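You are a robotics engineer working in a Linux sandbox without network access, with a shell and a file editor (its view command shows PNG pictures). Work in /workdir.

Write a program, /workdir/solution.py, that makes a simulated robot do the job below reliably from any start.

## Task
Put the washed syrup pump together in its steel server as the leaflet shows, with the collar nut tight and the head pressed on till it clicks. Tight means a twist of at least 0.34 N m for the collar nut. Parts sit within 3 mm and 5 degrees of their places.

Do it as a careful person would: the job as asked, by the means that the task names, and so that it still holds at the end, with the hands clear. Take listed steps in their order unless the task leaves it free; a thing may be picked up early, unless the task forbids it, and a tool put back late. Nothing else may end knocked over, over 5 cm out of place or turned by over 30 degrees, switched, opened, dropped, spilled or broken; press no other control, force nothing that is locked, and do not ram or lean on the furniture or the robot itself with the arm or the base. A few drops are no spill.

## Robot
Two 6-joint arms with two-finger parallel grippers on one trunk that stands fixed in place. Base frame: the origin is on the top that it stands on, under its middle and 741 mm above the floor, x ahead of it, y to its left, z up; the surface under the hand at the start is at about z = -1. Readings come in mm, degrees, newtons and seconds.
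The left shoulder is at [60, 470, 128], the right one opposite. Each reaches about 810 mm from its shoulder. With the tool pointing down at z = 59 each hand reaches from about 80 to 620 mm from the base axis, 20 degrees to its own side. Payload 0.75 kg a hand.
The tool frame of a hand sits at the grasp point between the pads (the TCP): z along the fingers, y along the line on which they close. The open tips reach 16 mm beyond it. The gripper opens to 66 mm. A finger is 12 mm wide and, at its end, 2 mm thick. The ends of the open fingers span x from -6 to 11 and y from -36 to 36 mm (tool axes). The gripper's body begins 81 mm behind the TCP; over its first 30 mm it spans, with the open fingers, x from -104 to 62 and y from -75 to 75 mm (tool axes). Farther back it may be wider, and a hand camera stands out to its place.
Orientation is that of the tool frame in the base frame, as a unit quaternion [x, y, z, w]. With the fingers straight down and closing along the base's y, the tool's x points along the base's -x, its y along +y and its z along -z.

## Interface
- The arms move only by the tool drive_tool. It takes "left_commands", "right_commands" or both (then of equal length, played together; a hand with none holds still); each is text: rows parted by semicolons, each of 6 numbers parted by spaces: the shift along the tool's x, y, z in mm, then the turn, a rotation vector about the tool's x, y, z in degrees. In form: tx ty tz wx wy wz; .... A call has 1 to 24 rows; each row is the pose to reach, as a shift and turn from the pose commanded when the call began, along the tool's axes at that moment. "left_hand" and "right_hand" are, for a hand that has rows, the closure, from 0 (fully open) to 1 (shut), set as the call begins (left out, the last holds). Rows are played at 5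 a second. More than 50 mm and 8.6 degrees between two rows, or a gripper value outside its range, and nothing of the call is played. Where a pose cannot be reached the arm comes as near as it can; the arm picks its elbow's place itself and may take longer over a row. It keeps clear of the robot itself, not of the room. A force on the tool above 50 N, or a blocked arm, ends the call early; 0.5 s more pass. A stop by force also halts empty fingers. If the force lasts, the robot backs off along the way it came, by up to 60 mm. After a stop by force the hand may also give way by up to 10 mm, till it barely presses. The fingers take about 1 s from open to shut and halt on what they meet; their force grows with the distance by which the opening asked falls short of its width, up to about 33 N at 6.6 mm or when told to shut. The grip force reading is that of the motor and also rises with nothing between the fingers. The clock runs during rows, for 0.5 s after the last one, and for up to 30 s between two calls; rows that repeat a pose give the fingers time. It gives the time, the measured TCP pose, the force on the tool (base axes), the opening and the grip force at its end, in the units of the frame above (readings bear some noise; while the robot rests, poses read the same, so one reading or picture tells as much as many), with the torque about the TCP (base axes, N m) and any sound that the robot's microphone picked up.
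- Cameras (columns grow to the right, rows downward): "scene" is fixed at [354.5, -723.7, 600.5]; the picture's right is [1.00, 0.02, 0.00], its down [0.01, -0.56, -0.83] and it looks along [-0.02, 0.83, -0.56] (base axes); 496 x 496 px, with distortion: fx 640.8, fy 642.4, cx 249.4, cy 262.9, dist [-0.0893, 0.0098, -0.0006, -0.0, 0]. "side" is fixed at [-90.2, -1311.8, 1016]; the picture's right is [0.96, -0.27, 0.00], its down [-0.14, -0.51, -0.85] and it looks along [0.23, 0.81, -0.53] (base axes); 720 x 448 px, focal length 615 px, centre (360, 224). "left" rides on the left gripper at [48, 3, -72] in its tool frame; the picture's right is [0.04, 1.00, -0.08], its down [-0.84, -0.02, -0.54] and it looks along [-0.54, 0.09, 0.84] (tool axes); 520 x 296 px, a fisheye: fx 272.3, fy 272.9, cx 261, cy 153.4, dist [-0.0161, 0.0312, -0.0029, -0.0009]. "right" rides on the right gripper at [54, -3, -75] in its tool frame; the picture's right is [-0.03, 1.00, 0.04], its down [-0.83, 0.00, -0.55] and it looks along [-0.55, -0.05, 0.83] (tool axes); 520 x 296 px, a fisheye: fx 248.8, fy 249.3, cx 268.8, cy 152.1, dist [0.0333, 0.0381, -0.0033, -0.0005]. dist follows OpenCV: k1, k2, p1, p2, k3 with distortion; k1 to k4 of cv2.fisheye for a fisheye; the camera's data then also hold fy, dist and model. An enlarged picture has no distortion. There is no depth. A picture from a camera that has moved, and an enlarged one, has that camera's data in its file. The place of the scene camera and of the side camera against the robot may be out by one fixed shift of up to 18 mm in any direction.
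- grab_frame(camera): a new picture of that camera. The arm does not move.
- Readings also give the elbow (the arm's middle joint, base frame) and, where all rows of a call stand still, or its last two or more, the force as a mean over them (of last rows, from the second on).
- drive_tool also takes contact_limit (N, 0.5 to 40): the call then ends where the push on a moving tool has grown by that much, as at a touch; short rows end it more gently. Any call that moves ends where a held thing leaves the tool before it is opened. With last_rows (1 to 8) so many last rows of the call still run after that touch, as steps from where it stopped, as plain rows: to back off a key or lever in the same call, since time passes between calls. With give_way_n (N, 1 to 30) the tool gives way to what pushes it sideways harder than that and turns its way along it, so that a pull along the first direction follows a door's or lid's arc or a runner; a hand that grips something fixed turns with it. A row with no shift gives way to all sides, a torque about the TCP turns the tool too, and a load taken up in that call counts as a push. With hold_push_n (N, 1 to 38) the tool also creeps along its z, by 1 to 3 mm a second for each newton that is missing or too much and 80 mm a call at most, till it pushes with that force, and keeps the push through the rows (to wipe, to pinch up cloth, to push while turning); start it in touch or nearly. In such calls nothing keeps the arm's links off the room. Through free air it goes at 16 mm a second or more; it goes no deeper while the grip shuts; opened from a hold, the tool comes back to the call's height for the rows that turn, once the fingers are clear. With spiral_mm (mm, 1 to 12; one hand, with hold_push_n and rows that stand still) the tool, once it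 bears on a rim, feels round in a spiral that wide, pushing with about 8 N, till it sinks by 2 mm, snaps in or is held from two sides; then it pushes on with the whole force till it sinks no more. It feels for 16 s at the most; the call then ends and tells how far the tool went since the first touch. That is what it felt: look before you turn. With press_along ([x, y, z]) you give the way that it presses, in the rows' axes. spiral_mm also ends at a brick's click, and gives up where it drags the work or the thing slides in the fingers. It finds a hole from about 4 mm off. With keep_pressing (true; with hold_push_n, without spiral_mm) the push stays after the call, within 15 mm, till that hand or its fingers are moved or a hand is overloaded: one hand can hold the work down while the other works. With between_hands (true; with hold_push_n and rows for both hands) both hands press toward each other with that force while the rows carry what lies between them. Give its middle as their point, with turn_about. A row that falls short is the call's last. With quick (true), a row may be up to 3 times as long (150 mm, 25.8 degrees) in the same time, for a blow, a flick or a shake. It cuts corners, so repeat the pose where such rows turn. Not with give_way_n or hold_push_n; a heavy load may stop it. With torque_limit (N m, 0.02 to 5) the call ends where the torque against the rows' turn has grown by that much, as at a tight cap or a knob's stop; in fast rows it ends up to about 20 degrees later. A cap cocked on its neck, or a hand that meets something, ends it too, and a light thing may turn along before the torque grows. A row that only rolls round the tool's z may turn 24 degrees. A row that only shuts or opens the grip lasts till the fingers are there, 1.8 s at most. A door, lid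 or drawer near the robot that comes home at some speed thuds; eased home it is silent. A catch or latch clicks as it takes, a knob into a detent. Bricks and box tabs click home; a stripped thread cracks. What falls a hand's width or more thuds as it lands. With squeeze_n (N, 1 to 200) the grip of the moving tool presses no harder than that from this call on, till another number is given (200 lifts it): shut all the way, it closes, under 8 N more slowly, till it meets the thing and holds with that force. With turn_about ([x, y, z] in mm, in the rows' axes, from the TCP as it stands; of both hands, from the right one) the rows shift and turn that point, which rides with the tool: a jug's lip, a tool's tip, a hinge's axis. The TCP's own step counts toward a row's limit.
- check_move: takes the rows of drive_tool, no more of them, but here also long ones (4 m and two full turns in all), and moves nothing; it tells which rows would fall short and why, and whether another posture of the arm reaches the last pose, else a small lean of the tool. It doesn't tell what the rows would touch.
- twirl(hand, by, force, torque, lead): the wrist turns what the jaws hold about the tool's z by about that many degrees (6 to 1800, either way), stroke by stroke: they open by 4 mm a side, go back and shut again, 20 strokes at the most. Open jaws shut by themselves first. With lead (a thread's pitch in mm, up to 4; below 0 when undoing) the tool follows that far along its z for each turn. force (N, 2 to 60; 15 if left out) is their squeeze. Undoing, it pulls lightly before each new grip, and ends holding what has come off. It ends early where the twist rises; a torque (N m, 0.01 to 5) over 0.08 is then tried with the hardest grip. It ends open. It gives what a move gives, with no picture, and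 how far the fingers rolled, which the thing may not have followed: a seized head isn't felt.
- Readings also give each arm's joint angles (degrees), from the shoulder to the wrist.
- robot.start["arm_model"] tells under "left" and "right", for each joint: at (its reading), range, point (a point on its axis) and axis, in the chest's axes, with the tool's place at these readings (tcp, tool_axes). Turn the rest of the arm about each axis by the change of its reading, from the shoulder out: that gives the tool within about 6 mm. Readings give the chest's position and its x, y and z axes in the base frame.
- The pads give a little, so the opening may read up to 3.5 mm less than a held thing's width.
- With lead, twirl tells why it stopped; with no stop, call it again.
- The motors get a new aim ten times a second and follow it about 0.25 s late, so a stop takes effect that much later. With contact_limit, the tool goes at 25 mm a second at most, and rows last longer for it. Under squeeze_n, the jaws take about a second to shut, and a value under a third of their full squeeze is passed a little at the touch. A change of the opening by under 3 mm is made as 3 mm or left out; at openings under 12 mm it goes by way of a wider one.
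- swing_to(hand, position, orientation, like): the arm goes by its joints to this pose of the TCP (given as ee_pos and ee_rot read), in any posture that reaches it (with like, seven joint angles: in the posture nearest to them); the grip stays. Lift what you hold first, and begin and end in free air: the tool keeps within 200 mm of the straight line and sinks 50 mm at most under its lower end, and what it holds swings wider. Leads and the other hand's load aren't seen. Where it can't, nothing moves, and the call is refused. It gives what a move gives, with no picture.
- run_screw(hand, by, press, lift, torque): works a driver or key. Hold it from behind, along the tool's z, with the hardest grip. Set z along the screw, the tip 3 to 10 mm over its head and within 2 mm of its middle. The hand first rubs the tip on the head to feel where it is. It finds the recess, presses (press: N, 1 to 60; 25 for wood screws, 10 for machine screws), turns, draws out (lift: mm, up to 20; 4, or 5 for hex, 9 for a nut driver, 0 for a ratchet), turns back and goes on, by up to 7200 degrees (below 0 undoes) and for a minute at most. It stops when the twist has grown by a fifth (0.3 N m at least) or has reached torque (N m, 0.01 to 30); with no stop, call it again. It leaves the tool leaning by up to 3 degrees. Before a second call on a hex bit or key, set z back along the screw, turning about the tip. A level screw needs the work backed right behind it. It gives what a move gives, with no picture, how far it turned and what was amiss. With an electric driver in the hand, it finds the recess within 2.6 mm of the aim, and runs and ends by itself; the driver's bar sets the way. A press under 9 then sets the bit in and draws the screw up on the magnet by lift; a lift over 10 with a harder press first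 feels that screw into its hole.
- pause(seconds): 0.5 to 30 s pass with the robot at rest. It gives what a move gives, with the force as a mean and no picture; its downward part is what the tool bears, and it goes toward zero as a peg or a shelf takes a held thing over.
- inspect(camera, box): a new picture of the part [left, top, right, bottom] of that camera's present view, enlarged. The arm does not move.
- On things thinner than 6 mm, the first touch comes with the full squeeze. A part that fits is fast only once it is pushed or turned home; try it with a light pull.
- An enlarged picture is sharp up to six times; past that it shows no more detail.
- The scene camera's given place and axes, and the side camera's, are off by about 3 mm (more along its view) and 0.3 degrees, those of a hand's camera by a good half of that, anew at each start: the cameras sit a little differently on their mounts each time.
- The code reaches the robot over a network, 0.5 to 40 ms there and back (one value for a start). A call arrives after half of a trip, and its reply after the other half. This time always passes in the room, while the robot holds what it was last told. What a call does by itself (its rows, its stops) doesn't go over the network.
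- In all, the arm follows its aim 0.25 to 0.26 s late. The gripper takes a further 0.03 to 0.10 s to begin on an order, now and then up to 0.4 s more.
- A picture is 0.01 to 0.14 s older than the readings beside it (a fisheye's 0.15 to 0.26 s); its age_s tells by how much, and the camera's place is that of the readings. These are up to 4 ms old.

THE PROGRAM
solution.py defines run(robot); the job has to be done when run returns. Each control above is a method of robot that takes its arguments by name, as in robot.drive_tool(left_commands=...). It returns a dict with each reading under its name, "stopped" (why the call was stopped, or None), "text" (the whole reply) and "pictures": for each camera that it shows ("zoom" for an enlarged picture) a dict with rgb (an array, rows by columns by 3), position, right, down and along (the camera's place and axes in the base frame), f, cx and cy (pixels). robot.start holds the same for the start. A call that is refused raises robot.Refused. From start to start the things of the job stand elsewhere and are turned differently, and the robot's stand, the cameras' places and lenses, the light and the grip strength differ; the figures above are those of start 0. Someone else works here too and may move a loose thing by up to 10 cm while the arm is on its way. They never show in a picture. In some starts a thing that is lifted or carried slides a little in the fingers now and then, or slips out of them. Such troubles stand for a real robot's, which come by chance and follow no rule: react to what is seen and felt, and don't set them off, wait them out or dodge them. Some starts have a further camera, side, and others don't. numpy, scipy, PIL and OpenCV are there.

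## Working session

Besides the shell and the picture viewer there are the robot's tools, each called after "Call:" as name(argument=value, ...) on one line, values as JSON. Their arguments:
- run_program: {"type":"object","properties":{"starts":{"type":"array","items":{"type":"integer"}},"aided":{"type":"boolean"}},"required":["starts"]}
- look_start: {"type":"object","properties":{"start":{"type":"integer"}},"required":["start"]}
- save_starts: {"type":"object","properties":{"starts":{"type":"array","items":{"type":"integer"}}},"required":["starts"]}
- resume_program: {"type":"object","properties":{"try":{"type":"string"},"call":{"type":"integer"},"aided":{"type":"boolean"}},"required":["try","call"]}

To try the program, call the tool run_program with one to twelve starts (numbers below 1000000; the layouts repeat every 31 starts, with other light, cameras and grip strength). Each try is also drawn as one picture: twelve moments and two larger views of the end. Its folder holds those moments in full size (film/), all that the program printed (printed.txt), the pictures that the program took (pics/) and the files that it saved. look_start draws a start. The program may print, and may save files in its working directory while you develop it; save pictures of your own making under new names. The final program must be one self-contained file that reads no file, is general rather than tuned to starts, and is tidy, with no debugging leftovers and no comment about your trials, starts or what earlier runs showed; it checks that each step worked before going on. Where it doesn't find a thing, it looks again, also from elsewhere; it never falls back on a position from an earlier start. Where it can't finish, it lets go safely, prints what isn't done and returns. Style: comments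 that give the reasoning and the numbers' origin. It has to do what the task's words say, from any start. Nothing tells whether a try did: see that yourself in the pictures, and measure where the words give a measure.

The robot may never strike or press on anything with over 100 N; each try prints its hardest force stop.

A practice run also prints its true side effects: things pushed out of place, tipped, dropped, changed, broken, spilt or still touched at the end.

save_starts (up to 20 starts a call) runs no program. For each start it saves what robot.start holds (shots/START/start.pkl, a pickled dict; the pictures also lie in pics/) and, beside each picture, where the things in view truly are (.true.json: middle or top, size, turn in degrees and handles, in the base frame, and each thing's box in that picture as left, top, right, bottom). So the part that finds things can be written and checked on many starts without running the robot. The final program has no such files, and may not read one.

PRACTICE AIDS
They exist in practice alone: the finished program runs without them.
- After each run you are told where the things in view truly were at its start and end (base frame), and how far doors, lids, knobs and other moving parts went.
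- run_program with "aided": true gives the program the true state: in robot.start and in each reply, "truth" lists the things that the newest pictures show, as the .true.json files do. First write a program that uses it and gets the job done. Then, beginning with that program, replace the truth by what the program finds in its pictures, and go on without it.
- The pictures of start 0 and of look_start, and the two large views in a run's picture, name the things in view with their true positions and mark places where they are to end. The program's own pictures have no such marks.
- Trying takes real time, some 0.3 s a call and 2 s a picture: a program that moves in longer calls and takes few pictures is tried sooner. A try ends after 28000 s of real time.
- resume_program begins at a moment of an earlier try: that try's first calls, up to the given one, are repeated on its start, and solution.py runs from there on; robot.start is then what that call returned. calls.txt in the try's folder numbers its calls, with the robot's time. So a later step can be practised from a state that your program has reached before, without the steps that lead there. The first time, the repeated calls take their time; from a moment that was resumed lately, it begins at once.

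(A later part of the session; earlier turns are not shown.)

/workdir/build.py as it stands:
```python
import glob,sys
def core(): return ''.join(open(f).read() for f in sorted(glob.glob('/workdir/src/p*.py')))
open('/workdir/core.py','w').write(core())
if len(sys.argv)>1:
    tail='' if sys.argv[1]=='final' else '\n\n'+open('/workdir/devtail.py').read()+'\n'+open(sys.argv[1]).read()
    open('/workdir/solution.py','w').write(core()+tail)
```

```bash
cd /workdir && ls && wc -l src/*.py devtail.py mock.py build.py && df -h . | tail -1 && nproc
```

```text
__pycache__
build.py
core.py
devtail.py
dv.py
e1.py
e10.py
e11.py
e2.py
e3.py
e4.py
e5.py
e6.py
e7.py
e8.py
e9.py
ed.py
full.py
geo.pkl
geo0.py
lib0.py
m.png
m0.png
m10.png
m2.png
m3.png
mock.py
mon.sh
mon.txt
mont.py
old_devtail.py
old_p7.py
pics
plot.py
poses.pkl
rp.py
runs
sh.py
shots
solution.py
src
src_v1
src_v2
start0
t1.py
t10.py
t11.py
t12.py
t13.py
t14.py
t15.py
t16.py
t17.py
t18.py
t19.py
t2.py
t20.py
t21.py
t22.py
t23.py
t24.py
t25.py
t26.py
t27.py
t28.py
t29.py
t3.py
t30.py
t31.py
t32.py
t33.py
t34.py
t4.py
t5.py
t6.py
t7.py
t8.py
t9.py
tt.py
tune.py
   289 src/p1_base.py
   230 src/p2_shapes.py
   328 src/p3_filter.py
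   171 src/p4_arms.py
   408 src/p5_plan.py
   299 src/p6_find.py
   615 src/p7_job.py
   128 devtail.py
    52 mock.py
     6 build.py
  2526 total
/dev/vda        252G  6.7G   75G   9% /
2
```

```bash
cd /workdir && cat devtail.py && cat mock.py && cat build.py ed.py
```

```text
# ---- dev only ----
import pickle, sys, time, os
sys.path.insert(0, '/workdir')
np.set_printoptions(precision=2, suppress=True, linewidth=200)
def dlog(*a):
    with open('dev.txt','a') as f: print(*a,file=f)
class Logged:
    def __init__(s, robot):
        s.robot, s.start, s.Refused, s.n = robot, robot.start, robot.Refused, 0
        s.f = open('log.pkl', 'wb'); s.last = robot.start; s.put('start', {}, robot.start)
    def put(s, name, kw, r):
        r = dict(r)
        if r.get('pictures'):
            r['pictures'] = {k: dict(p, rgb=cv2.imencode('.png', np.asarray(p['rgb']))[1]) for k, p in r['pictures'].items()}
        pickle.dump((name, kw, r), s.f); s.f.flush()
    def __getattr__(s, name):
        def call(**kw):
            s.n += 1
            try: r = getattr(s.robot, name)(**kw)
            except s.Refused as e:
                s.put(name, kw, {'refused': str(e)}); raise
            s.put(name, kw, r); s.last = r
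            if r.get('heard') or r.get('stopped'): dlog(f'#{s.n} heard',r.get('heard'),'stopped',(r.get('stopped') or '')[:110])
            return r
        return call
NAME={'syrup server':'server','server lid':'lid','pump cylinder':'cylinder','pump spring':'spring','pump plunger':'plunger','collar nut':'nut','portion ring':'ring','pump head':'head'}
def tr(robot,name):
    k={v:k for k,v in NAME.items()}.get(name,'valve ball')
    return [(t['centre'],t['yaw'],t['tilt'],t['foot_top_z']) for t in robot.last.get('truth',[]) if t['name']==k]
def terr(robot,name,pose):
    return min([norm((np.array(c)+(rot_z(y)@[0,24,0] if name=='head' else 0)-pose[:3,3])[:2]) for c,y,_,_ in tr(robot,name)],default=999)
def overlay(scene,picture,r,n):
    im=picture.rgb.copy()
    for k in r:
        o,P,N,c=scene.samples(picture,k,scene.state if r[k] or r[k].state is None else r[k].state)
        if not len(P): continue
        u=picture.project(P);d,f=picture.nearest_edge(u,N,2.0)
        for a,ok in zip(u,f&(abs(d)<1.3)): cv2.circle(im,tuple(int(v) for v in np.round(a*8)),7,((0,255,0) if r[k] else (255,255,0)) if ok else (255,0,255),-1,cv2.LINE_AA,3)
    cv2.imwrite(f'v{n:04d}.jpg',im[...,::-1],[1,92])
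LAST={}
_see=Scene.see
def see(self,picture,name):
    f=_see(self,picture,name);LAST.update(fit=f,picture=picture);return f
Scene.see=see
_see_all=Eyes.see_all
def see_all(self,picture,named=()):
    r=_see_all(self,picture,named);n=self.robot.n
    dlog(f'  #{n}',picture.camera[0],' '.join(f"{k[:3]}:{100*f.share:.0f}/{f.samples}/{f.surprise:.1f}{'' if f else '!'}" for k,f in r.items() if f.samples or k in named))
    overlay(self.scene,picture,r,n);return r
Eyes.see_all=see_all
_confirm=Eyes.confirm
def confirm(self,view,name,pose,anew):
    LAST.clear();e=terr(self.robot,name,pose);r=_confirm(self,view,name,pose,anew);f=LAST.get('fit',Fit())
    sc=[a for a,p in view.cache if p is pose]
    dlog(f'  #{self.robot.n} confirm',view.picture.camera,name.replace(' ','_'),int(anew),f'score {sc[0]:.2f} err {e:.0f} share {f.share:.2f} n {f.samples} sur {f.surprise:.1f}',r)
    if LAST and r: overlay(self.scene,LAST['picture'],{name:f},self.robot.n)
    return r
Eyes.confirm=confirm
_sightings=View.sightings
def sightings(self,name):
    self.cache=_sightings(self,name);return self.cache
View.sightings=sightings
class _P(pickle.Pickler):
    def persistent_id(s,o):
        if isinstance(o,Logged): return 'robot'
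        if isinstance(o,type) and globals().get(o.__name__) is o and o.__module__==Job.__module__: return o.__name__
def save(job,tag):
    """checkpoint for resume_program"""
    import gzip
    with gzip.open(f'ck_{tag}.pkl','wb',1) as f: _P(f).dump(job)
    dlog('CK',tag,'call',ROBOT[0].n)
def restore(robot,path):
    import glob,gzip
    R=robot and Logged(robot)
    class U(pickle.Unpickler):
        def persistent_load(s,k): return R if k=='robot' else globals()[k]
    job=U(gzip.open(glob.glob('/workdir/runs/'+path)[0])).load()
    if R:
        for a in job.arms.values(): a.reply=robot.start
    return job
def relief_picture(job,path='relief.png'):
    r=job.plan.clutter;im=cv2.applyColorMap(np.uint8(np.sqrt(r.heights/300)*255),cv2.COLORMAP_TURBO);im=cv2.resize(im,None,fx=2.5,fy=2.5,interpolation=0)
    for n in job.scene.parent:
        for p in (job.eyes.skin(n)-r.grid[0,0]+2.5)/2: im[int(p[0]),int(p[1])]=255
    cv2.imwrite(path,im[::-1,::-1])
def _trace(cls,name,show=lambda s,a,r:''):
    f=getattr(cls,name)
    def g(self,*a,**k):
        t=time.process_time()
        try: r=f(self,*a,**k)
        except Trouble as e: dlog(f'#{ROBOT[0].n}',name,'raised',repr(e)[:120]);raise
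        dlog(f'#{ROBOT[0].n}',name,*[x for x in a if isinstance(x,str)],show(self,a,r),f'cpu{time.process_time()-t:.0f}' if time.process_time()-t>8 else '');return r
    setattr(cls,name,g)
ROBOT=[None]
_li=Logged.__init__
def li(s,robot): _li(s,robot);ROBOT[0]=s
Logged.__init__=li
def _rel(job,n):
    p=inverse(job.scene.pose('server'))@job.scene.pose(n)
    return f"z {job.scene.relative(n)[2,3]:.1f} off {p[:2,3]} tilt {tilt_of(p):.1f} yaw {wrap(heading(p[:,0]),90):.1f}"
def _off(job,n):
    d=job.scene.points(n,SEATS[n].lip*UP)-job.plan.entry_place(n,SEATS[n].lip)
    return rot_z(job.arm.yaw).T@d
_trace(Planner,'server_shift',lambda s,a,r:r)
for _n in('direct','relay','spot_for','stroke'): _trace(Planner,_n,lambda s,a,r:r and [np.round(x).tolist() if not isinstance(x,str) else x for x in r])
_trace(Arm,'press',lambda s,a,r:f"firm {r} miss {s.miss(a[0],(0,0,0))} F {s.reply[s.hand+'_force']}")
_trace(Job,'take',lambda s,a,r:f"open {s.arm.opening} lean/twist {np.round(s.lean_and_twist(a[0]),1)} mid {apply(s.scene.relative(a[0]),grasp_of(a[0]).height*s.scene.scale*UP)}")
_trace(Job,'check_mouth',lambda s,a,r:f"off {_off(s,a[1])} tilt {tilt_of(s.scene.pose(a[1])):.1f}")
_trace(Job,'regrip_nut',lambda s,a,r:_rel(s,'nut')+f" server {heading(s.scene.pose('server')[:,0]):.1f} open {s.arm.opening}")
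_trace(Job,'check_seat',lambda s,a,r:_rel(s,a[0])+f" seated {s.seated(a[0])} TRUE {tr(ROBOT[0],a[0])}")
_trace(Job,'twist_home',lambda s,a,r:f"M {s.arm.reply[s.arm.hand+'_moment']}")
for _n in('make_room','slide_server','set_down','find','enter','twist_home','press_on_top','fetch','seat'): _trace(Job,_n,lambda s,a,r:'' if r is None else r)
_recover=Job.recover
def recover(self,trouble):
    name=self.scene.held_by(self.arm.hand)
    print(f'#{ROBOT[0].n}',name,'TROUBLE',str(trouble)[:90]);dlog('TROUBLE',name,trouble);_recover(self,trouble)
Job.recover=recover
_install=Job.install
def install(self,name):
    save(self,name.replace(' ',''))
    if name=='lid': relief_picture(self);print('missing',[n for n in PARTS if n not in self.scene.parent]) if len(self.scene.parent)<10 else 0
    _install(self,name)
    if name=='head': print('DONE calls',ROBOT[0].n,'cpu',round(time.process_time()),_rel(self,'head'))
Job.install=install
def go_on(robot,path,name):
    job=restore(robot,f"{path}/ck_{name.replace(' ','')}.pkl")
    for n in PARTS[PARTS.index(name):]: job.install(n)
    job.leave()
"""logic-only dry run from a survey checkpoint: ideal arm, fits always succeed"""
import sys,os,time,subprocess,glob
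os.makedirs('/tmp/mock',exist_ok=True);os.chdir('/tmp/mock')
exec(''.join(open(f).read() for f in sorted(glob.glob('/workdir/src/p*.py')))+open('/workdir/devtail.py').read())
class Mock:
    class Refused(Exception): pass
    def __init__(s): s.start={};s.turned=0;s.M=0
    def drive_tool(s,**kw):
        job=s.job;sc=job.scene;h='left' if 'left_commands' in kw else 'right';a=job.arms[h]
        rows=np.array([r.split() for r in kw[h+'_commands'].split(';')],float);P=[np.eye(4)]+[frame(turn(r[3:]),r[:3]) for r in rows]
        for p,q in zip(P,P[1:]):
            d=step_between(p,q);assert norm(d[:3])<=50 and norm(d[3:])<=8.6,d
        qc=joints_for(h,a.command@P[-1]);lo,hi=qc-a.lead(qc,1),qc-a.lead(qc,-1)
        q=a.q
        for p in P[1:]:
            qc=joints_for(h,a.command@p);q=np.clip(q,qc-a.lead(qc,1),qc-a.lead(qc,-1))
            if not in_range(q,-4): dlog('  RANGE',q);s.bad+=1
        r=dict(stopped=None,heard=None)
        for k in HANDS:
            p=forward(k,q if k==h else sc.q[k]);r[k+'_ee_pos']=p[:3,3];r[k+'_ee_rot']=Rotation.from_matrix(p[:3,:3]).as_quat();r[k+'_opening']=sc.opening[k];r[k+'_force']=[0,0,0];r[k+'_moment']=[0,0,0.6]
        if h+'_hand' in kw:
            o=66*(1-kw[h+'_hand']);r[h+'_opening']=o if o>0 else grasp_of(s.name).width*sc.scale-1
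        if 'torque_limit' in kw:
            s.turned+=abs(turn_of(P[-1])[2])
            if s.turned>900: r['stopped']='torque';sc.nominal['nut'][2,3]=20.3
        if s.name=='lid' and sc.parent['lid']==h and job.entered('lid'):
            deep=sc.points('server',90.6*UP)[2]-(sc.tool(h,q)@sc.relative('lid'))[2,3]
            if deep>0: r[h+'_force']=[0,0,15];r[h+'_ee_pos']=r[h+'_ee_pos']+deep*UP
        if s.name=='head' and job.entered('head') and job.scene.pose('head')[2,3]<job.plan.head_place()[2]+1: r['heard']='snap'
        if s.name=='head' and sc.parent['head']==h and job.entered('head'):
            deep=job.plan.head_place()[2]-(sc.tool(h,q)@sc.relative('head'))[2,3]
            if deep>0: r[h+'_force']=[0,0,25];r[h+'_ee_pos']=r[h+'_ee_pos']+deep*UP
        return r
    def inspect(s,camera,box): return dict(pictures=dict(zoom=s.job.eyes.lenses[camera].data))
    def grab_frame(s,camera): return dict(pictures={camera:s.job.eyes.lenses[camera].data})
Logged.put=lambda *a:None
Scene.see=lambda s,p,n:Fit(0.9,100)
Eyes.search=lambda s,v,m:None
overlay=lambda *a:None;save=lambda *a:None;relief_picture=lambda *a:None
for path in sys.argv[1:]:
    open('dev.txt','w');m=Mock();m.bad=0;job=m.job=restore(m,path if path.endswith('pkl') else path+'/ck_lid.pkl');t=time.time()
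    for k,v in dict(home=None).items(): job.__dict__.setdefault(k,v)
    if path=='031_start32': job.scene.put('outlet ball','table',frame(position=(464,64,0)),[0]*6);job.plan.clutter.clear(job.scene)
    _co=Job.close_on
    def co(n,*a,job=job,m=m):
        old,m.name=m.name,n;_co(job,n,*a);m.name=old
    job.close_on=co
    try:
        for n in PARTS[1:]: m.name=n;job.install(n)
        job.leave()
    except (Trouble,GiveUp) as e: print('FAILED',n,e)
    print(path,'bad',m.bad,'t',round(time.time()-t),'relays',[l.split()[2][:3] for l in open('dev.txt') if 'set_down' in l],[l.strip().split(' ',2)[2] for l in open('dev.txt') if ' stroke' in l])
import glob,sys
def core(): return ''.join(open(f).read() for f in sorted(glob.glob('/workdir/src/p*.py')))
open('/workdir/core.py','w').write(core())
if len(sys.argv)>1:
    tail='' if sys.argv[1]=='final' else '\n\n'+open('/workdir/devtail.py').read()+'\n'+open(sys.argv[1]).read()
    open('/workdir/solution.py','w').write(core()+tail)
def sub(path,*pairs):
    path='/workdir/'+path;s=open(path).read()
    for a,b in zip(pairs[::2],pairs[1::2]):
        assert s.count(a)==1,(s.count(a),a[:70]);s=s.replace(a,b)
    open(path,'w').write(s)
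def swap(path,first,last,new):
    """replace from the start of `first` up to (not including) `last`"""
    path='/workdir/'+path;s=open(path).read();assert s.count(first)==1,(s.count(first),first)
    i=s.index(first);j=s.index(last,i+len(first)) if last else len(s);open(path,'w').write(s[:i]+new+s[j:])
```

```bash
cd /workdir && cat src/p7_job.py | head -330
```

```text
# ---------------------------------------------------------------------------------------------
# The job
# ---------------------------------------------------------------------------------------------

class Job:
    """Finds, takes and seats the parts one by one, and checks each before the next."""

    # Tool places (x, y, yaw, lean) of the left hand whose views cover its half of the table twice.
    LOOKOUTS = ((220, 380, -10, -6), (340, 400, -90, -15), (400, 250, -60, 20), (330, 150, -90, 8), (200, 200, 0, -6))
    ATTEMPTS = 8
    TIGHT = 0.52      # N m as read: the 0.34 asked, up to 0.1 of friction in the wrist, and a margin
    NUT_HOME = 19.2   # the tight nut's height on the lid

    def __init__(self, robot):
        self.scene = Scene(robot.start)
        self.arms = {hand: Arm(robot, self.scene, hand) for hand in HANDS}
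        self.plan, self.eyes = Planner(self.scene), Eyes(robot, self.scene)
        self.arm = None        # the one at work; the other is parked
        self.fastened = set()  # the nut once it is tight, the head once it has clicked

    # ----- moving -----

    def travel(self, arm, goal):
        if goal is None:
            raise Trouble(f"the {arm.hand} hand cannot get there")
        legs = self.plan.route(arm.hand, goal)
        for leg in legs:
            if leg is legs[-1] or norm(step_between(arm.pose, leg[-1])) > 3:
                arm.follow([self.scene.joints_at(arm.hand, pose) for pose in leg], rest=3 if leg is legs[-1] else 1)

    def park(self, arm):
        side = np.sign(SHOULDER[arm.hand][1])
        self.travel(arm, frame(pointing_down(side * 25, 10), SHOULDER[arm.hand] + (220, side * 100, 170)))

    def use(self, hand):
        if self.arm not in (None, self.arms[hand]):
            self.park(self.arm)
        self.arm = self.arms[hand]
        return self.arm

    def rise(self, arm, top, more=25):
        """Lift the fingertips straight up past a height, and then as much more as the reach allows."""
        clear = top + 6 - apply(arm.pose, finger_points(arm.opening))[:, 2].min()
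        if clear > 0:
            arm.glide(shifted(arm.pose, clear * UP), step=12)
        higher = self.plan.within_reach(arm.hand, shifted(arm.pose, more * UP))
        if higher is not None:
            arm.glide(higher, step=20)

    # ----- finding -----

    def views(self, height=335):
        """Views of the whole table: the scene camera's, and those of the empty hands."""
        yield self.eyes.view("scene")
        for hand in HANDS:
            if not self.scene.held_by(hand):
                arm, side = self.use(hand), np.sign(SHOULDER[hand][1])
                arm.grip(FULL_OPENING)
                for x, y, yaw, lean in self.LOOKOUTS:
                    lookout = frame(pointing_down(side * yaw, lean), (x, side * y, height))
                    if self.plan.room(hand, lookout, FULL_OPENING) > 0:
                        self.travel(arm, self.plan.within_reach(hand, lookout))
                        yield self.eyes.view(hand)

    def survey(self):
        for arm in self.arms.values():
            self.park(arm)
        missing, views = list(PARTS), []
        for view in self.views():
            self.eyes.search(view, missing)
            views.append(view)
        self.plan.clutter = Relief(self.scene, views)

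    def wider_views(self):
        """Views for finding a part again: from where the hand is, from above that, from everywhere."""
        arm = self.arm
        yield self.eyes.view(arm.hand)
        yield self.eyes.view("scene")
        self.rise(arm, self.scene.table, max(0, 270 - arm.pose[2, 3]))
        if not self.scene.held_by(arm.hand):
            arm.grip(FULL_OPENING)
        yield self.eyes.view(arm.hand)
        self.park(arm)
        yield from self.views()
        yield from self.views(height=250)

    def find(self, name):
        """Search the table for a part. Tells whether it was found."""
        if name != "server":   # the seats hang on the server, so it stays on the map till it is found anew
            self.scene.forget(name)
        missing = [name]
        for view in self.wider_views():
            self.eyes.search(view, missing)
            if not missing:
                self.plan.clutter.clear(self.scene)
                break
        return not missing

    def need(self, name):
        if not self.find(name):
            raise GiveUp(f"the {name} cannot be found")

    def behold(self, arm, name):
        if not self.eyes.look(arm.hand, name)[name]:
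            raise Lost(name)

    def check_server(self, fits):
        if not self.eyes.server_stays(fits):
            raise Lost("server")

    def overview(self, arm):
        """Go to where the whole server shows, and fit it with all that is in it."""
        top = self.eyes.skin(*self.scene.stack("server"))[:, 2].max() - self.scene.table
        pose = self.plan.viewpoint(arm.hand, self.scene.points("server", (top + 98) / 2 * UP), overhead=False)
        if pose is not None:
            arm.grip(FULL_OPENING)
            self.travel(arm, pose)
        self.check_server(self.eyes.look(arm.hand, *(name for name in self.scene.stack("server") if name in PLAIN_PARTS)))

    # ----- taking -----

    def holds(self, arm, name):
        """The soft pads make the opening read up to 3.5 mm less than the part's width."""
        return -4.5 < arm.opening - grasp_of(name).width * self.scene.scale < 2

    def entered(self, name):
        """Whether a part is some millimetres into its seat."""
        offset = self.scene.pose(name)[:3, 3] - self.plan.entry_place(name)
        return offset[2] < -3 and norm(offset[:2]) < 8 and (name != "lid" or tilt_of(self.scene.pose(name)) < 2.5)

    def close_on(self, name, arm, yaw, lean, at=(0, 0, 0)):
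        """Shut the fingers on a part, over this point of its foot."""
        scene, plan, grasp = self.scene, self.plan, grasp_of(name)
        planned, pad = scene.pose(name)[:3, 3], (PAD_X, 0, grasp.depth)

        def goal(back=0.0):
            pose = plan.tool_at(name, scene.points(name, at), yaw, lean)
            return shifted(pose, -back * pose[:3, 2])

        def check():
            if name == "spring":   # its coils look alike, so a far picture may have got its turn wrong
                scene.loosen(name, [2, 2, 0, 0, 0, 90])
            self.behold(arm, name)
            if norm(scene.pose(name)[:3, 3] - planned) > 12:
                raise Trouble(f"the {name} was moved")

        arm.grip(plan.opening_for(name))
        above = goal(plan.BACK_OFF + 30)
        self.travel(arm, plan.within_reach(arm.hand, shifted(above, max(0, 135 - above[2, 3]) * UP)))
        self.eyes.search(self.eyes.view(arm.hand), [])
        check()
        # Someone may move it while the hand comes, so the last look is from just above it.
        for back in (plan.BACK_OFF, 23):
            arm.glide(goal(back), step=25)
            check()
        arm.glide(goal(10), step=10)
        arm.settle(goal(5), pad, np.array([1.5, 1.5, 2, 2, 2, 3]), tries=3)
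        arm.settle(goal(), pad, np.array([1.0, 1.0, 1.0, 2, 2, 3]), tries=5)
        arm.grip(0, grasp.force)
        if not self.holds(arm, name):
            raise Trouble(f"the fingers missed the {name}")

    def take(self, name, hand, yaw, lean):
        scene, arm = self.scene, self.use(hand)
        try:
            self.close_on(name, arm, yaw, lean)
        except Bump:
            self.plan.failed.append((name, hand, yaw))
            raise
        held, middle = inverse(arm.pose) @ scene.pose(name), grasp_of(name).height * scene.scale * UP
        held[1, 3] -= apply(held, middle)[1]   # the fingers centre it
        scene.put(name, arm.hand, held, [1.2, 0.3, 1.2, 1.2, 2.5, 1.5], middle)
        if not self.entered(name):
            arm.glide(shifted(arm.pose, 30 * UP), step=12)
        self.behold(arm, name)

    def holding(self, name, place, yaw):
        """The tool's pose at which the part in the hand stands upright with its foot at the place."""
        held = self.scene.relative(name)
        up = held[:3, 2]   # in tool axes
        ahead = unit(np.cross((0, 1, 0), up))
        axes = rot_z(yaw) @ np.array([ahead, np.cross(up, ahead), up])
        return frame(axes, place - axes @ held[:3, 3])

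    def lean_and_twist(self, name):
        """The tool's lean when the held part is upright, and the part's yaw less the tool's."""
        axes = self.holding(name, np.zeros(3), 0)[:3, :3]
        return np.degrees(np.arcsin(axes[0, 2])), heading(axes @ self.scene.relative(name)[:3, 0])

    def check_grip(self, arm, name):
        self.eyes.doubt_grip(name)
        self.behold(arm, name)

    def set_down(self, name, arm):
        """Stand the held part on a free spot, for the other hand or for another grip."""
        scene = self.scene
        target = self.plan.spot_for(arm.hand, name, *self.lean_and_twist(name))
        if target is None:
            raise Trouble(f"no place to put the {name} down")
        spot, yaw = target
        self.travel(arm, self.holding(name, spot + 25 * UP, yaw))
        self.eyes.search(self.eyes.view(arm.hand), [])
        self.check_grip(arm, name)
        goal = self.holding(name, np.r_[spot[:2], scene.table], yaw)
        arm.glide(shifted(goal, 6 * UP), step=10)
        arm.settle(shifted(goal, 4 * UP), scene.relative(name)[:3, 3], np.array([3, 3, 2, 1, 1, 4.0]))
        arm.press(shifted(goal, -4 * UP), 7)
        arm.relax()
        pose = scene.pose(name)
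        arm.grip(self.plan.opening_for(name))
        scene.put(name, "table", frame(rot_z(heading(pose[:, 0])), (*pose[:2, 3], 0)), [2, 2, 0, 0, 0, 3])
        self.rise(arm, scene.table + shape_of(name).height)
        self.behold(arm, name)

    def choose_ball(self):
        """The balls are alike. The one that is harder to get at waits till the table is clearer."""
        if (self.scene.parent.get("inlet ball", "table") == "table"
                and self.plan.grip_cost("outlet ball") < self.plan.grip_cost("inlet ball") - 0.5):
            self.scene.swap("inlet ball", "outlet ball")

    def drag_server(self):
        """If the server shuts a part in, drag it aside while it is empty. Pushed higher up, it would tip."""
        scene, shift = self.scene, self.plan.server_shift()
        if shift is None:
            return
        _, hand, *way = self.plan.wall_grip(shift)
        arm = self.use(hand)
        self.close_on("server", arm, *way)
        start = arm.pose
        arm.glide(shifted(start, shift), step=4, free=False)
        arm.press(shifted(arm.pose, -10 * UP), 5)
        arm.relax()
        scene.nominal["server"] = shifted(scene.nominal["server"], (arm.pose - start)[:3, 3] * (1, 1, 0))
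        scene.shaken(4)
        arm.grip(self.plan.opening_for("server"))
        self.rise(arm, scene.table + SHAPES["server"].height)
        self.overview(arm)

    def make_room(self, name):
        """Free a part that is hemmed in, by putting its neighbour elsewhere."""
        blocker = self.plan.blocker(name)
        way = blocker and self.plan.relay(blocker)
        if way:
            self.take(blocker, *way)
            self.set_down(blocker, self.arm)

    def fetch(self, name):
        """Get a part into a hand that can seat it."""
        if self.scene.held_by(self.arm.hand) not in (None, name):
            self.set_down(self.scene.held_by(self.arm.hand), self.arm)
        if name in ("lid", "inlet ball") and self.scene.parent.get(name) not in HANDS:
            self.choose_ball()
        if self.scene.stack("server") == ["server"] and not self.scene.held_by(self.arm.hand):
            self.drag_server()
        for _ in range(4):
            if name not in self.scene.parent:
                self.need(name)
            if self.scene.parent[name] == "table" and self.plan.grip_cost(name) == 10:
                self.make_room(name)
            if self.scene.parent[name] not in HANDS:
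                way = self.plan.direct(name) or self.plan.relay(name)
                if way is None:
                    raise GiveUp(f"no hand can bring the {name} to the server")
                self.take(name, *way)
            if self.entered(name) or self.plan.place_yaw(self.arm.hand, name, *self.lean_and_twist(name))[0] < np.inf:
                return
            self.set_down(name, self.arm)
        raise Trouble(f"no grip on the {name} suits its seat")

    # ----- seating -----

    def aim(self, name, place, yaw):
        """Like holding, but lid and spout are also turned square to the server."""
        square = wrap(heading(self.scene.pose("server")[:, 0]) - self.lean_and_twist(name)[1] - yaw, 90)
        return self.holding(name, place, yaw + square * (name in ("lid", "head")))

    def check_mouth(self, arm, name):
        """See the held part and the mouth in one picture, so that the arm's error drops out.

        The lid hides its mouth; there the other parts on the table serve as landmarks.
        """
        mouth = SEATS[name].mouth
        if name == "lid":
            fits = self.eyes.see_all(self.eyes.view(arm.hand).picture, [name])
        else:
            skin = shape_of(mouth).skin
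            top = self.scene.points(mouth, skin[skin[:, 2] > skin[:, 2].max() - 25])
            fits = self.eyes.look(arm.hand, name, mouth, points=np.vstack([self.eyes.skin(name), top]), margin=14)
            self.check_server(fits)
        if not fits[name]:
            raise Lost(name)

    def bring(self, name, arm):
        """Carry the held part over its seat, by way of a place nearby from which the mouth shows well."""
        plan, seat, hand = self.plan, SEATS[name], arm.hand
        yaw = plan.place_yaw(hand, name, *self.lean_and_twist(name))[1]

        def above(height):
            return self.aim(name, plan.entry_place(name, height + seat.lip), yaw)

        poses = [plan.within_reach(hand, shifted(above(22), rot_z(yaw) @ (ahead, aside, 0)))
                 for ahead in (-70, -40, -15, 12, 35) for aside in (0, -20, 20, -45, 45, -75, 75, -105, 105)]
        poses = [pose for pose in poses if pose is not None]
        seen = np.array([self.eyes.top_seen(hand, pose, seat.mouth) for pose in poses])
        costs = [plan.carry_cost(hand, pose) + norm(step_between(above(22), pose)) / 45 for pose in poses]
        self.travel(arm, poses[np.argmin(costs - 6 * seen / max(seen.max(), 1))])
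        self.scene.shaken()
        self.check_grip(arm, name)
        self.eyes.see_all(self.eyes.view(hand).picture, ["server" if name == "lid" else "lid"])
        if name == "lid":
            self.behold(arm, "server")
        else:
            self.check_mouth(arm, name)
        if norm(step_between(arm.pose, above(22))) > 45:
            arm.glide(above(22), step=15)
        arm.glide(above(12), step=15)
        if seat.lip:
            self.check_mouth(arm, name)
        return yaw

    def enter(self, name, arm):
        """Line the held part up and lower it into its seat. If it lands on the rim, try beside."""
        plan, seat, yaw = self.plan, SEATS[name], self.bring(name, arm)
        slack = seat.slack * np.array([1, 1, 3, 2, 2, 2 if name in ("lid", "head") else 10])
        lowest = (plan.release_place(name) - plan.entry_place(name))[2]
        asides, nudge = [np.zeros(3), *circle(1.3, 0, 6)], np.zeros(3)
        while asides:
            aside = asides.pop(0)
```

```bash
cd /workdir && cat src/p7_job.py | tail -n +331
```

```text
            def goal(height):
                return self.aim(name, plan.entry_place(name, max(height, lowest)) + aside, yaw)

            arm.glide(goal(5), step=10)
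            for looks in range(4):
                self.eyes.doubt_grip(name, 0.2)
                self.check_mouth(arm, name)
                lip = apply(self.scene.relative(name), seat.lip * UP)
                miss = arm.miss(goal(3), lip)
                if norm(miss) > 12:
                    raise Trouble(f"the {name} has shifted")
                if looks and norm(miss / slack) < 1.3:
                    break
                arm.settle(goal(3), lip, slack)
            if lowest > 0:
                return
            if arm.glide(goal(-4), step=4, free=False):
                raise Trouble(arm.reply["stopped"])
            if not arm.press(goal(-5), seat.force) or name == "plunger":   # its seal drags from 4.7 mm on
                self.eyes.doubt_grip(name)   # on the rim it may have tipped or slid in the fingers instead
                self.check_mouth(arm, name)
                if self.entered(name):
                    return
            nudge += arm.reply[arm.hand + "_force"]   # the rim's chamfer pushes toward the middle
            asides.sort(key=lambda aside: -aside @ nudge)
            self.scene.shaken()
            self.eyes.doubt_grip(name)
        raise Trouble(f"the {name} does not go in")

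    def left_in_seat(self, name):
        """Put a part on the map where it stays when let go: the plunger and the head stick, the others drop."""
        scene, seat = self.scene, SEATS[name]
        held = inverse(scene.pose(seat.parent)) @ scene.pose(name)
        height = held[2, 3] / scene.scale
        height = max(seat.rest, height) if name in STICKING else min(seat.rest, height + 1)
        scene.put(name, seat.parent, frame(rot_z(heading(held[:, 0])), height * UP), [0.5, 0.5, 2, 1.2, 1.2, 2])
        scene.shaken()

    def press_plunger(self, arm):
        """Its seal drags with up to 28 N all the way down; the spring then stops it short."""
        goal = self.aim("plunger", self.plan.release_place("plunger"), arm.yaw)
        arm.press(shifted(goal, 6 * UP), 36)
        arm.press(goal, np.clip(arm.push + 9, 18, 38))
        arm.relax()
        self.eyes.doubt_grip("plunger")
        self.eyes.look(arm.hand, "plunger")

    def seat(self, name, arm):
        arm.heard.clear()
        if not self.entered(name):
            self.enter(name, arm)
        if name == "head":
            self.press_head(arm)
        elif name == "plunger":
            self.press_plunger(arm)
        elif arm.press(self.aim(name, self.plan.release_place(name), arm.yaw), SEATS[name].force):
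            arm.relax()
        elif name == "lid":   # it is pushed past its seat, so something has to be felt there
            raise Lost("server")
        if not self.holds(arm, name):
            raise Trouble(f"the {name} slipped out")
        self.left_in_seat(name)
        # The fingertips are inside the bore when they let the first ball go.
        arm.grip(20 if name == "inlet ball" else self.plan.opening_for(name))
        if name == "nut":
            self.tighten(arm)
        self.rise(arm, self.eyes.skin(*self.scene.stack("server"))[:, 2].max())

    def measure(self, name, arm):
        """See where a plain part has come to rest in the server, from a better place if need be."""
        self.eyes.see_all(self.eyes.view(arm.hand).picture)
        if name == "nut" or not self.eyes.look(arm.hand, name)[name].sure:   # the nut may have turned the server
            if name in STICKING:
                self.scene.loosen(name, [0, 0, 15, 0, 0, 0])
            self.overview(arm)
            self.behold(arm, name)

    def check_seat(self, name, arm):
        if name in PLAIN_PARTS:
            self.measure(name, arm)
            if name in STICKING and self.stands_proud(name):
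                self.press_on_top(name, arm)
                self.measure(name, arm)
            if name != "head" and self.seated(name):
                self.scene.pin(name, self.NUT_HOME if name == "nut" else SEATS[name].rest)
            return
        pose = self.plan.viewpoint(arm.hand, self.plan.entry_place(name), overhead=True)
        if pose is not None:
            arm.grip(FULL_OPENING)
            self.travel(arm, pose)
            self.scene.loosen(name, [1, 1, 0, 0, 0, 90])
            fits = self.eyes.look(arm.hand, name, SEATS[name].mouth)
            self.check_server(fits)
            if not fits[name] and not self.find(name):
                # It was let go over a dark bore and lies nowhere else, so it is in.
                self.scene.put(name, SEATS[name].parent, frame(position=SEATS[name].rest * UP), [1, 1, 1, 0, 0, 0])

    def stands_proud(self, name):
        """Whether a part in the server is not all the way down. One that is shows within 1.5 mm."""
        if name == "head":
            return name not in self.fastened or self.scene.pose(name)[2, 3] > self.plan.head_place()[2] + 2.3
        return self.scene.relative(name)[2, 3] > SEATS[name].rest + 2.3

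    def seated(self, name):
        """Whether a part sits in its place. The head shows the plunger's play most, so it decides on that."""
        scene = self.scene
        if scene.parent.get(name) != SEATS[name].parent or name == "nut" and name not in self.fastened:
            return False
        if name in FAINT_PARTS:
            return True
        pose = scene.pose(name)
        if name == "head":
            askew = wrap(heading(pose[:, 0]) - heading(scene.pose("server")[:, 0]), 90)
            true = norm((pose[:3, 3] - self.plan.head_place())[:2]) < 2 and np.hypot(tilt_of(pose), askew) < 3
        else:
            true = norm(scene.relative(name)[:2, 3]) < 3 and tilt_of(pose) < (2.5 if name == "lid" else 5)
        return true and not self.stands_proud(name)

    # ----- the nut -----

    def swing(self, arm, by, step, sink=0.0, **options):
        """Turn the tool about the neck's axis."""
        axis, start = frame(position=self.scene.points("lid", 30 * UP)), arm.pose
        poses = [axis @ frame(rot_z(by * share), -sink * share * UP) @ inverse(axis) @ start
                 for share in np.linspace(0, 1, int(abs(by) / step) + 2)[1:]]
        return arm.follow([self.scene.joints_at(arm.hand, pose) for pose in poses], **options)

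    def swing_open(self, arm, yaw):
        outward = heading(arm.pose[:3, 3] - SHOULDER[arm.hand])
        arm.grip(FULL_OPENING)
        self.swing(arm, wrap(yaw - outward) - wrap(arm.yaw - outward), 8)

    def regrip_nut(self, arm, yaw, lean):
        self.swing_open(arm, yaw)
        self.scene.shaken()
        self.scene.loosen("nut", [0.1, 0.1, 1, 0.2, 0.2, 0])
        self.check_server(self.eyes.look(arm.hand, "nut", margin=40))
        arm.settle(self.plan.tool_at("nut", self.scene.pose("nut")[:3, 3], yaw, lean),
                   (PAD_X, 0, GRASPS["nut"].depth), np.array([0.8, 0.8, 1.5, 1, 1, 5]))
        arm.grip(0)

    def twist_home(self, arm):
        """Wind up the soft wrist step by step, till three readings in a row make it tight.

        Pressing down keeps the server from turning along, so the push grows while the twist does not.
        """
        top, twists = arm.pose[2, 3], [0, 0, 0]
        arm.press(shifted(arm.pose, -4 * UP), 10)
        axis = arm.command @ inverse(arm.pose) @ frame(position=self.scene.points("lid", 30 * UP))
        while len(twists) < 28 and np.mean(twists[-3:]) < self.TIGHT:
            push, by = np.clip(1.5 * len(twists), 13, 26), -1.5 * (twists[-1] < self.TIGHT + 0.02)
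            sink = np.clip((push - arm.push) / 4, -1, 2) * (top - arm.pose[2, 3] < 5)
            arm.play([axis @ frame(rot_z(by), -sink * UP) @ inverse(axis) @ arm.command] * 3)
            twists.append(arm.reply[arm.hand + "_moment"][2])
        arm.relax()
        self.scene.loosen("server", [1, 1, 0, 0, 0, len(twists) / 1.5])
        return np.mean(twists[-3:]) >= self.TIGHT

    def tighten(self, arm):
        """Run the nut down its thread (pitch 2 mm, about three turns) and twist it tight."""
        came, came_yaw = arm.pose, arm.yaw
        lean, first, last = self.plan.stroke(arm.hand)
        for _ in range(int(6 * 360 / (first - last))):
            self.regrip_nut(arm, first, lean)
            if self.swing(arm, last - first, 4, sink=0.3 + 2 * (first - last) / 360, free=False, torque_limit=0.2):
                self.regrip_nut(arm, min(first, (first + last) / 2 + 20), lean)
                # The joints' friction can end a stroke too. The thread ends 5 mm below its start.
                if self.scene.relative("nut")[2, 3] < SEATS["nut"].rest - 3.5 and self.twist_home(arm):
                    self.fastened.add("nut")
                    break
        self.swing_open(arm, came_yaw)
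        arm.glide(frame(came[:3, :3], arm.pose[:3, 3] + 5 * UP))

    # ----- the head -----

    def clicked(self, arm):
        if any("snap" in sound or "click" in sound for sound in arm.heard):
            self.fastened.add("head")
        return "head" in self.fastened

    def press_head(self, arm):
        """Push the held head on till it clicks, then centre it, since the plunger has play."""
        goal = self.aim("head", self.plan.head_place() - 5 * UP, arm.yaw)
        if not self.clicked(arm):
            arm.press(goal, 33, lambda: self.clicked(arm))
            arm.relax()
        self.check_grip(arm, "head")
        self.eyes.see_all(self.eyes.view(arm.hand).picture)
        if self.clicked(arm):
            place = np.r_[self.plan.head_place()[:2], self.scene.pose("head")[2, 3] - 0.5]
            arm.glide(self.aim("head", place, arm.yaw), free=False)

    def press_on_top(self, name, arm):
        """Where the pads slide before a part is home, press it with the fingertips.

        They stand 13 mm apart, so that they bear on the hollow plunger's rim.
        """
        scene, outward = self.scene, heading(self.scene.pose(name)[:3, 3] - SHOULDER[arm.hand])

        def touch(lean, above):
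            axes = pointing_down(outward, lean)
            return frame(axes, scene.points(name, (shape_of(name).height + above) * UP) - axes @ (PAD_X, 0, TIP_Z))

        lean = min(self.plan.LEANS, key=lambda lean: self.plan.strain(arm.hand, [touch(lean, 25)]) + lean / 20)
        arm.grip(13)
        self.travel(arm, touch(lean, 25))
        self.behold(arm, name)
        arm.glide(touch(lean, 6), step=10)
        arm.settle(touch(lean, 4), (PAD_X, 0, TIP_Z), np.array([1, 1, 2, 3, 3, 5.0]))
        way, awaited = scene.relative(name)[2, 3] - SEATS[name].rest, name == "head" and not self.clicked(arm)
        arm.press(touch(lean, -way - 8), 38, lambda: awaited and self.clicked(arm))
        arm.relax()
        if name == "head":
            self.clicked(arm)
        scene.put(name, SEATS[name].parent, shifted(scene.relative(name), -way * UP), [0.5, 0.5, 3, 1.2, 1.2, 2])
        scene.shaken()
        self.rise(arm, touch(lean, 0)[2, 3])
        arm.grip(FULL_OPENING)

    # ----- the whole -----

    def recover(self, trouble):
        """Get the hand clear after a trouble, and bring the map up to date."""
        scene, arm = self.scene, self.arm
        arm.relax()
        arm.play([arm.command] * 4)   # time for the fingers to shut, if the part has left them
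        name = scene.held_by(arm.hand)
        if name and self.entered(name) and (name in STICKING or not self.holds(arm, name)):
            self.left_in_seat(name)   # a pull on what sticks would lift the pump out
        elif name and not self.holds(arm, name):
            scene.forget(name)
        if not scene.held_by(arm.hand):
            arm.grip(min(FULL_OPENING, arm.opening + 18 * (not isinstance(trouble, Bump))))
        self.rise(arm, scene.table, 50)
        if isinstance(trouble, Bump):
            self.need("server")
        elif isinstance(trouble, Lost) and scene.parent.get(trouble.name) not in HANDS:
            self.need(trouble.name)

    def install(self, name):
        trouble = None
        for _ in range(self.ATTEMPTS):
            try:
                if trouble:
                    self.recover(trouble)
                    trouble = None
                if not self.seated(name):
                    self.fetch(name)
                    self.seat(name, self.arm)
                self.check_seat(name, self.arm)
                if self.seated(name):
                    return
            except Trouble as new:
                trouble = new
        raise GiveUp(trouble or f"the {name} does not sit right")

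    def leave(self):
        if self.arm is not None:
            name = self.scene.held_by(self.arm.hand)
            self.arm.relax()
            if name and not self.entered(name):
                self.set_down(name, self.arm)
            else:
                self.scene.forget(name)
                self.arm.grip(min(FULL_OPENING, self.arm.opening + 18))
                self.rise(self.arm, self.scene.table, 60)
            self.park(self.arm)


def run(robot):
    job, todo = Job(robot), list(PARTS[1:])
    try:
        job.survey()
        if "server" not in job.scene.parent:
            job.need("server")
        while todo:
            job.install(todo[0])
            todo.pop(0)
    except (GiveUp, Trouble, robot.Refused) as trouble:
        print(f"Not done: {', '.join(todo)} ({trouble}).")
    try:
        job.leave()
    except (Trouble, robot.Refused) as trouble:
        print(f"The hand is not parked ({trouble}).")
```

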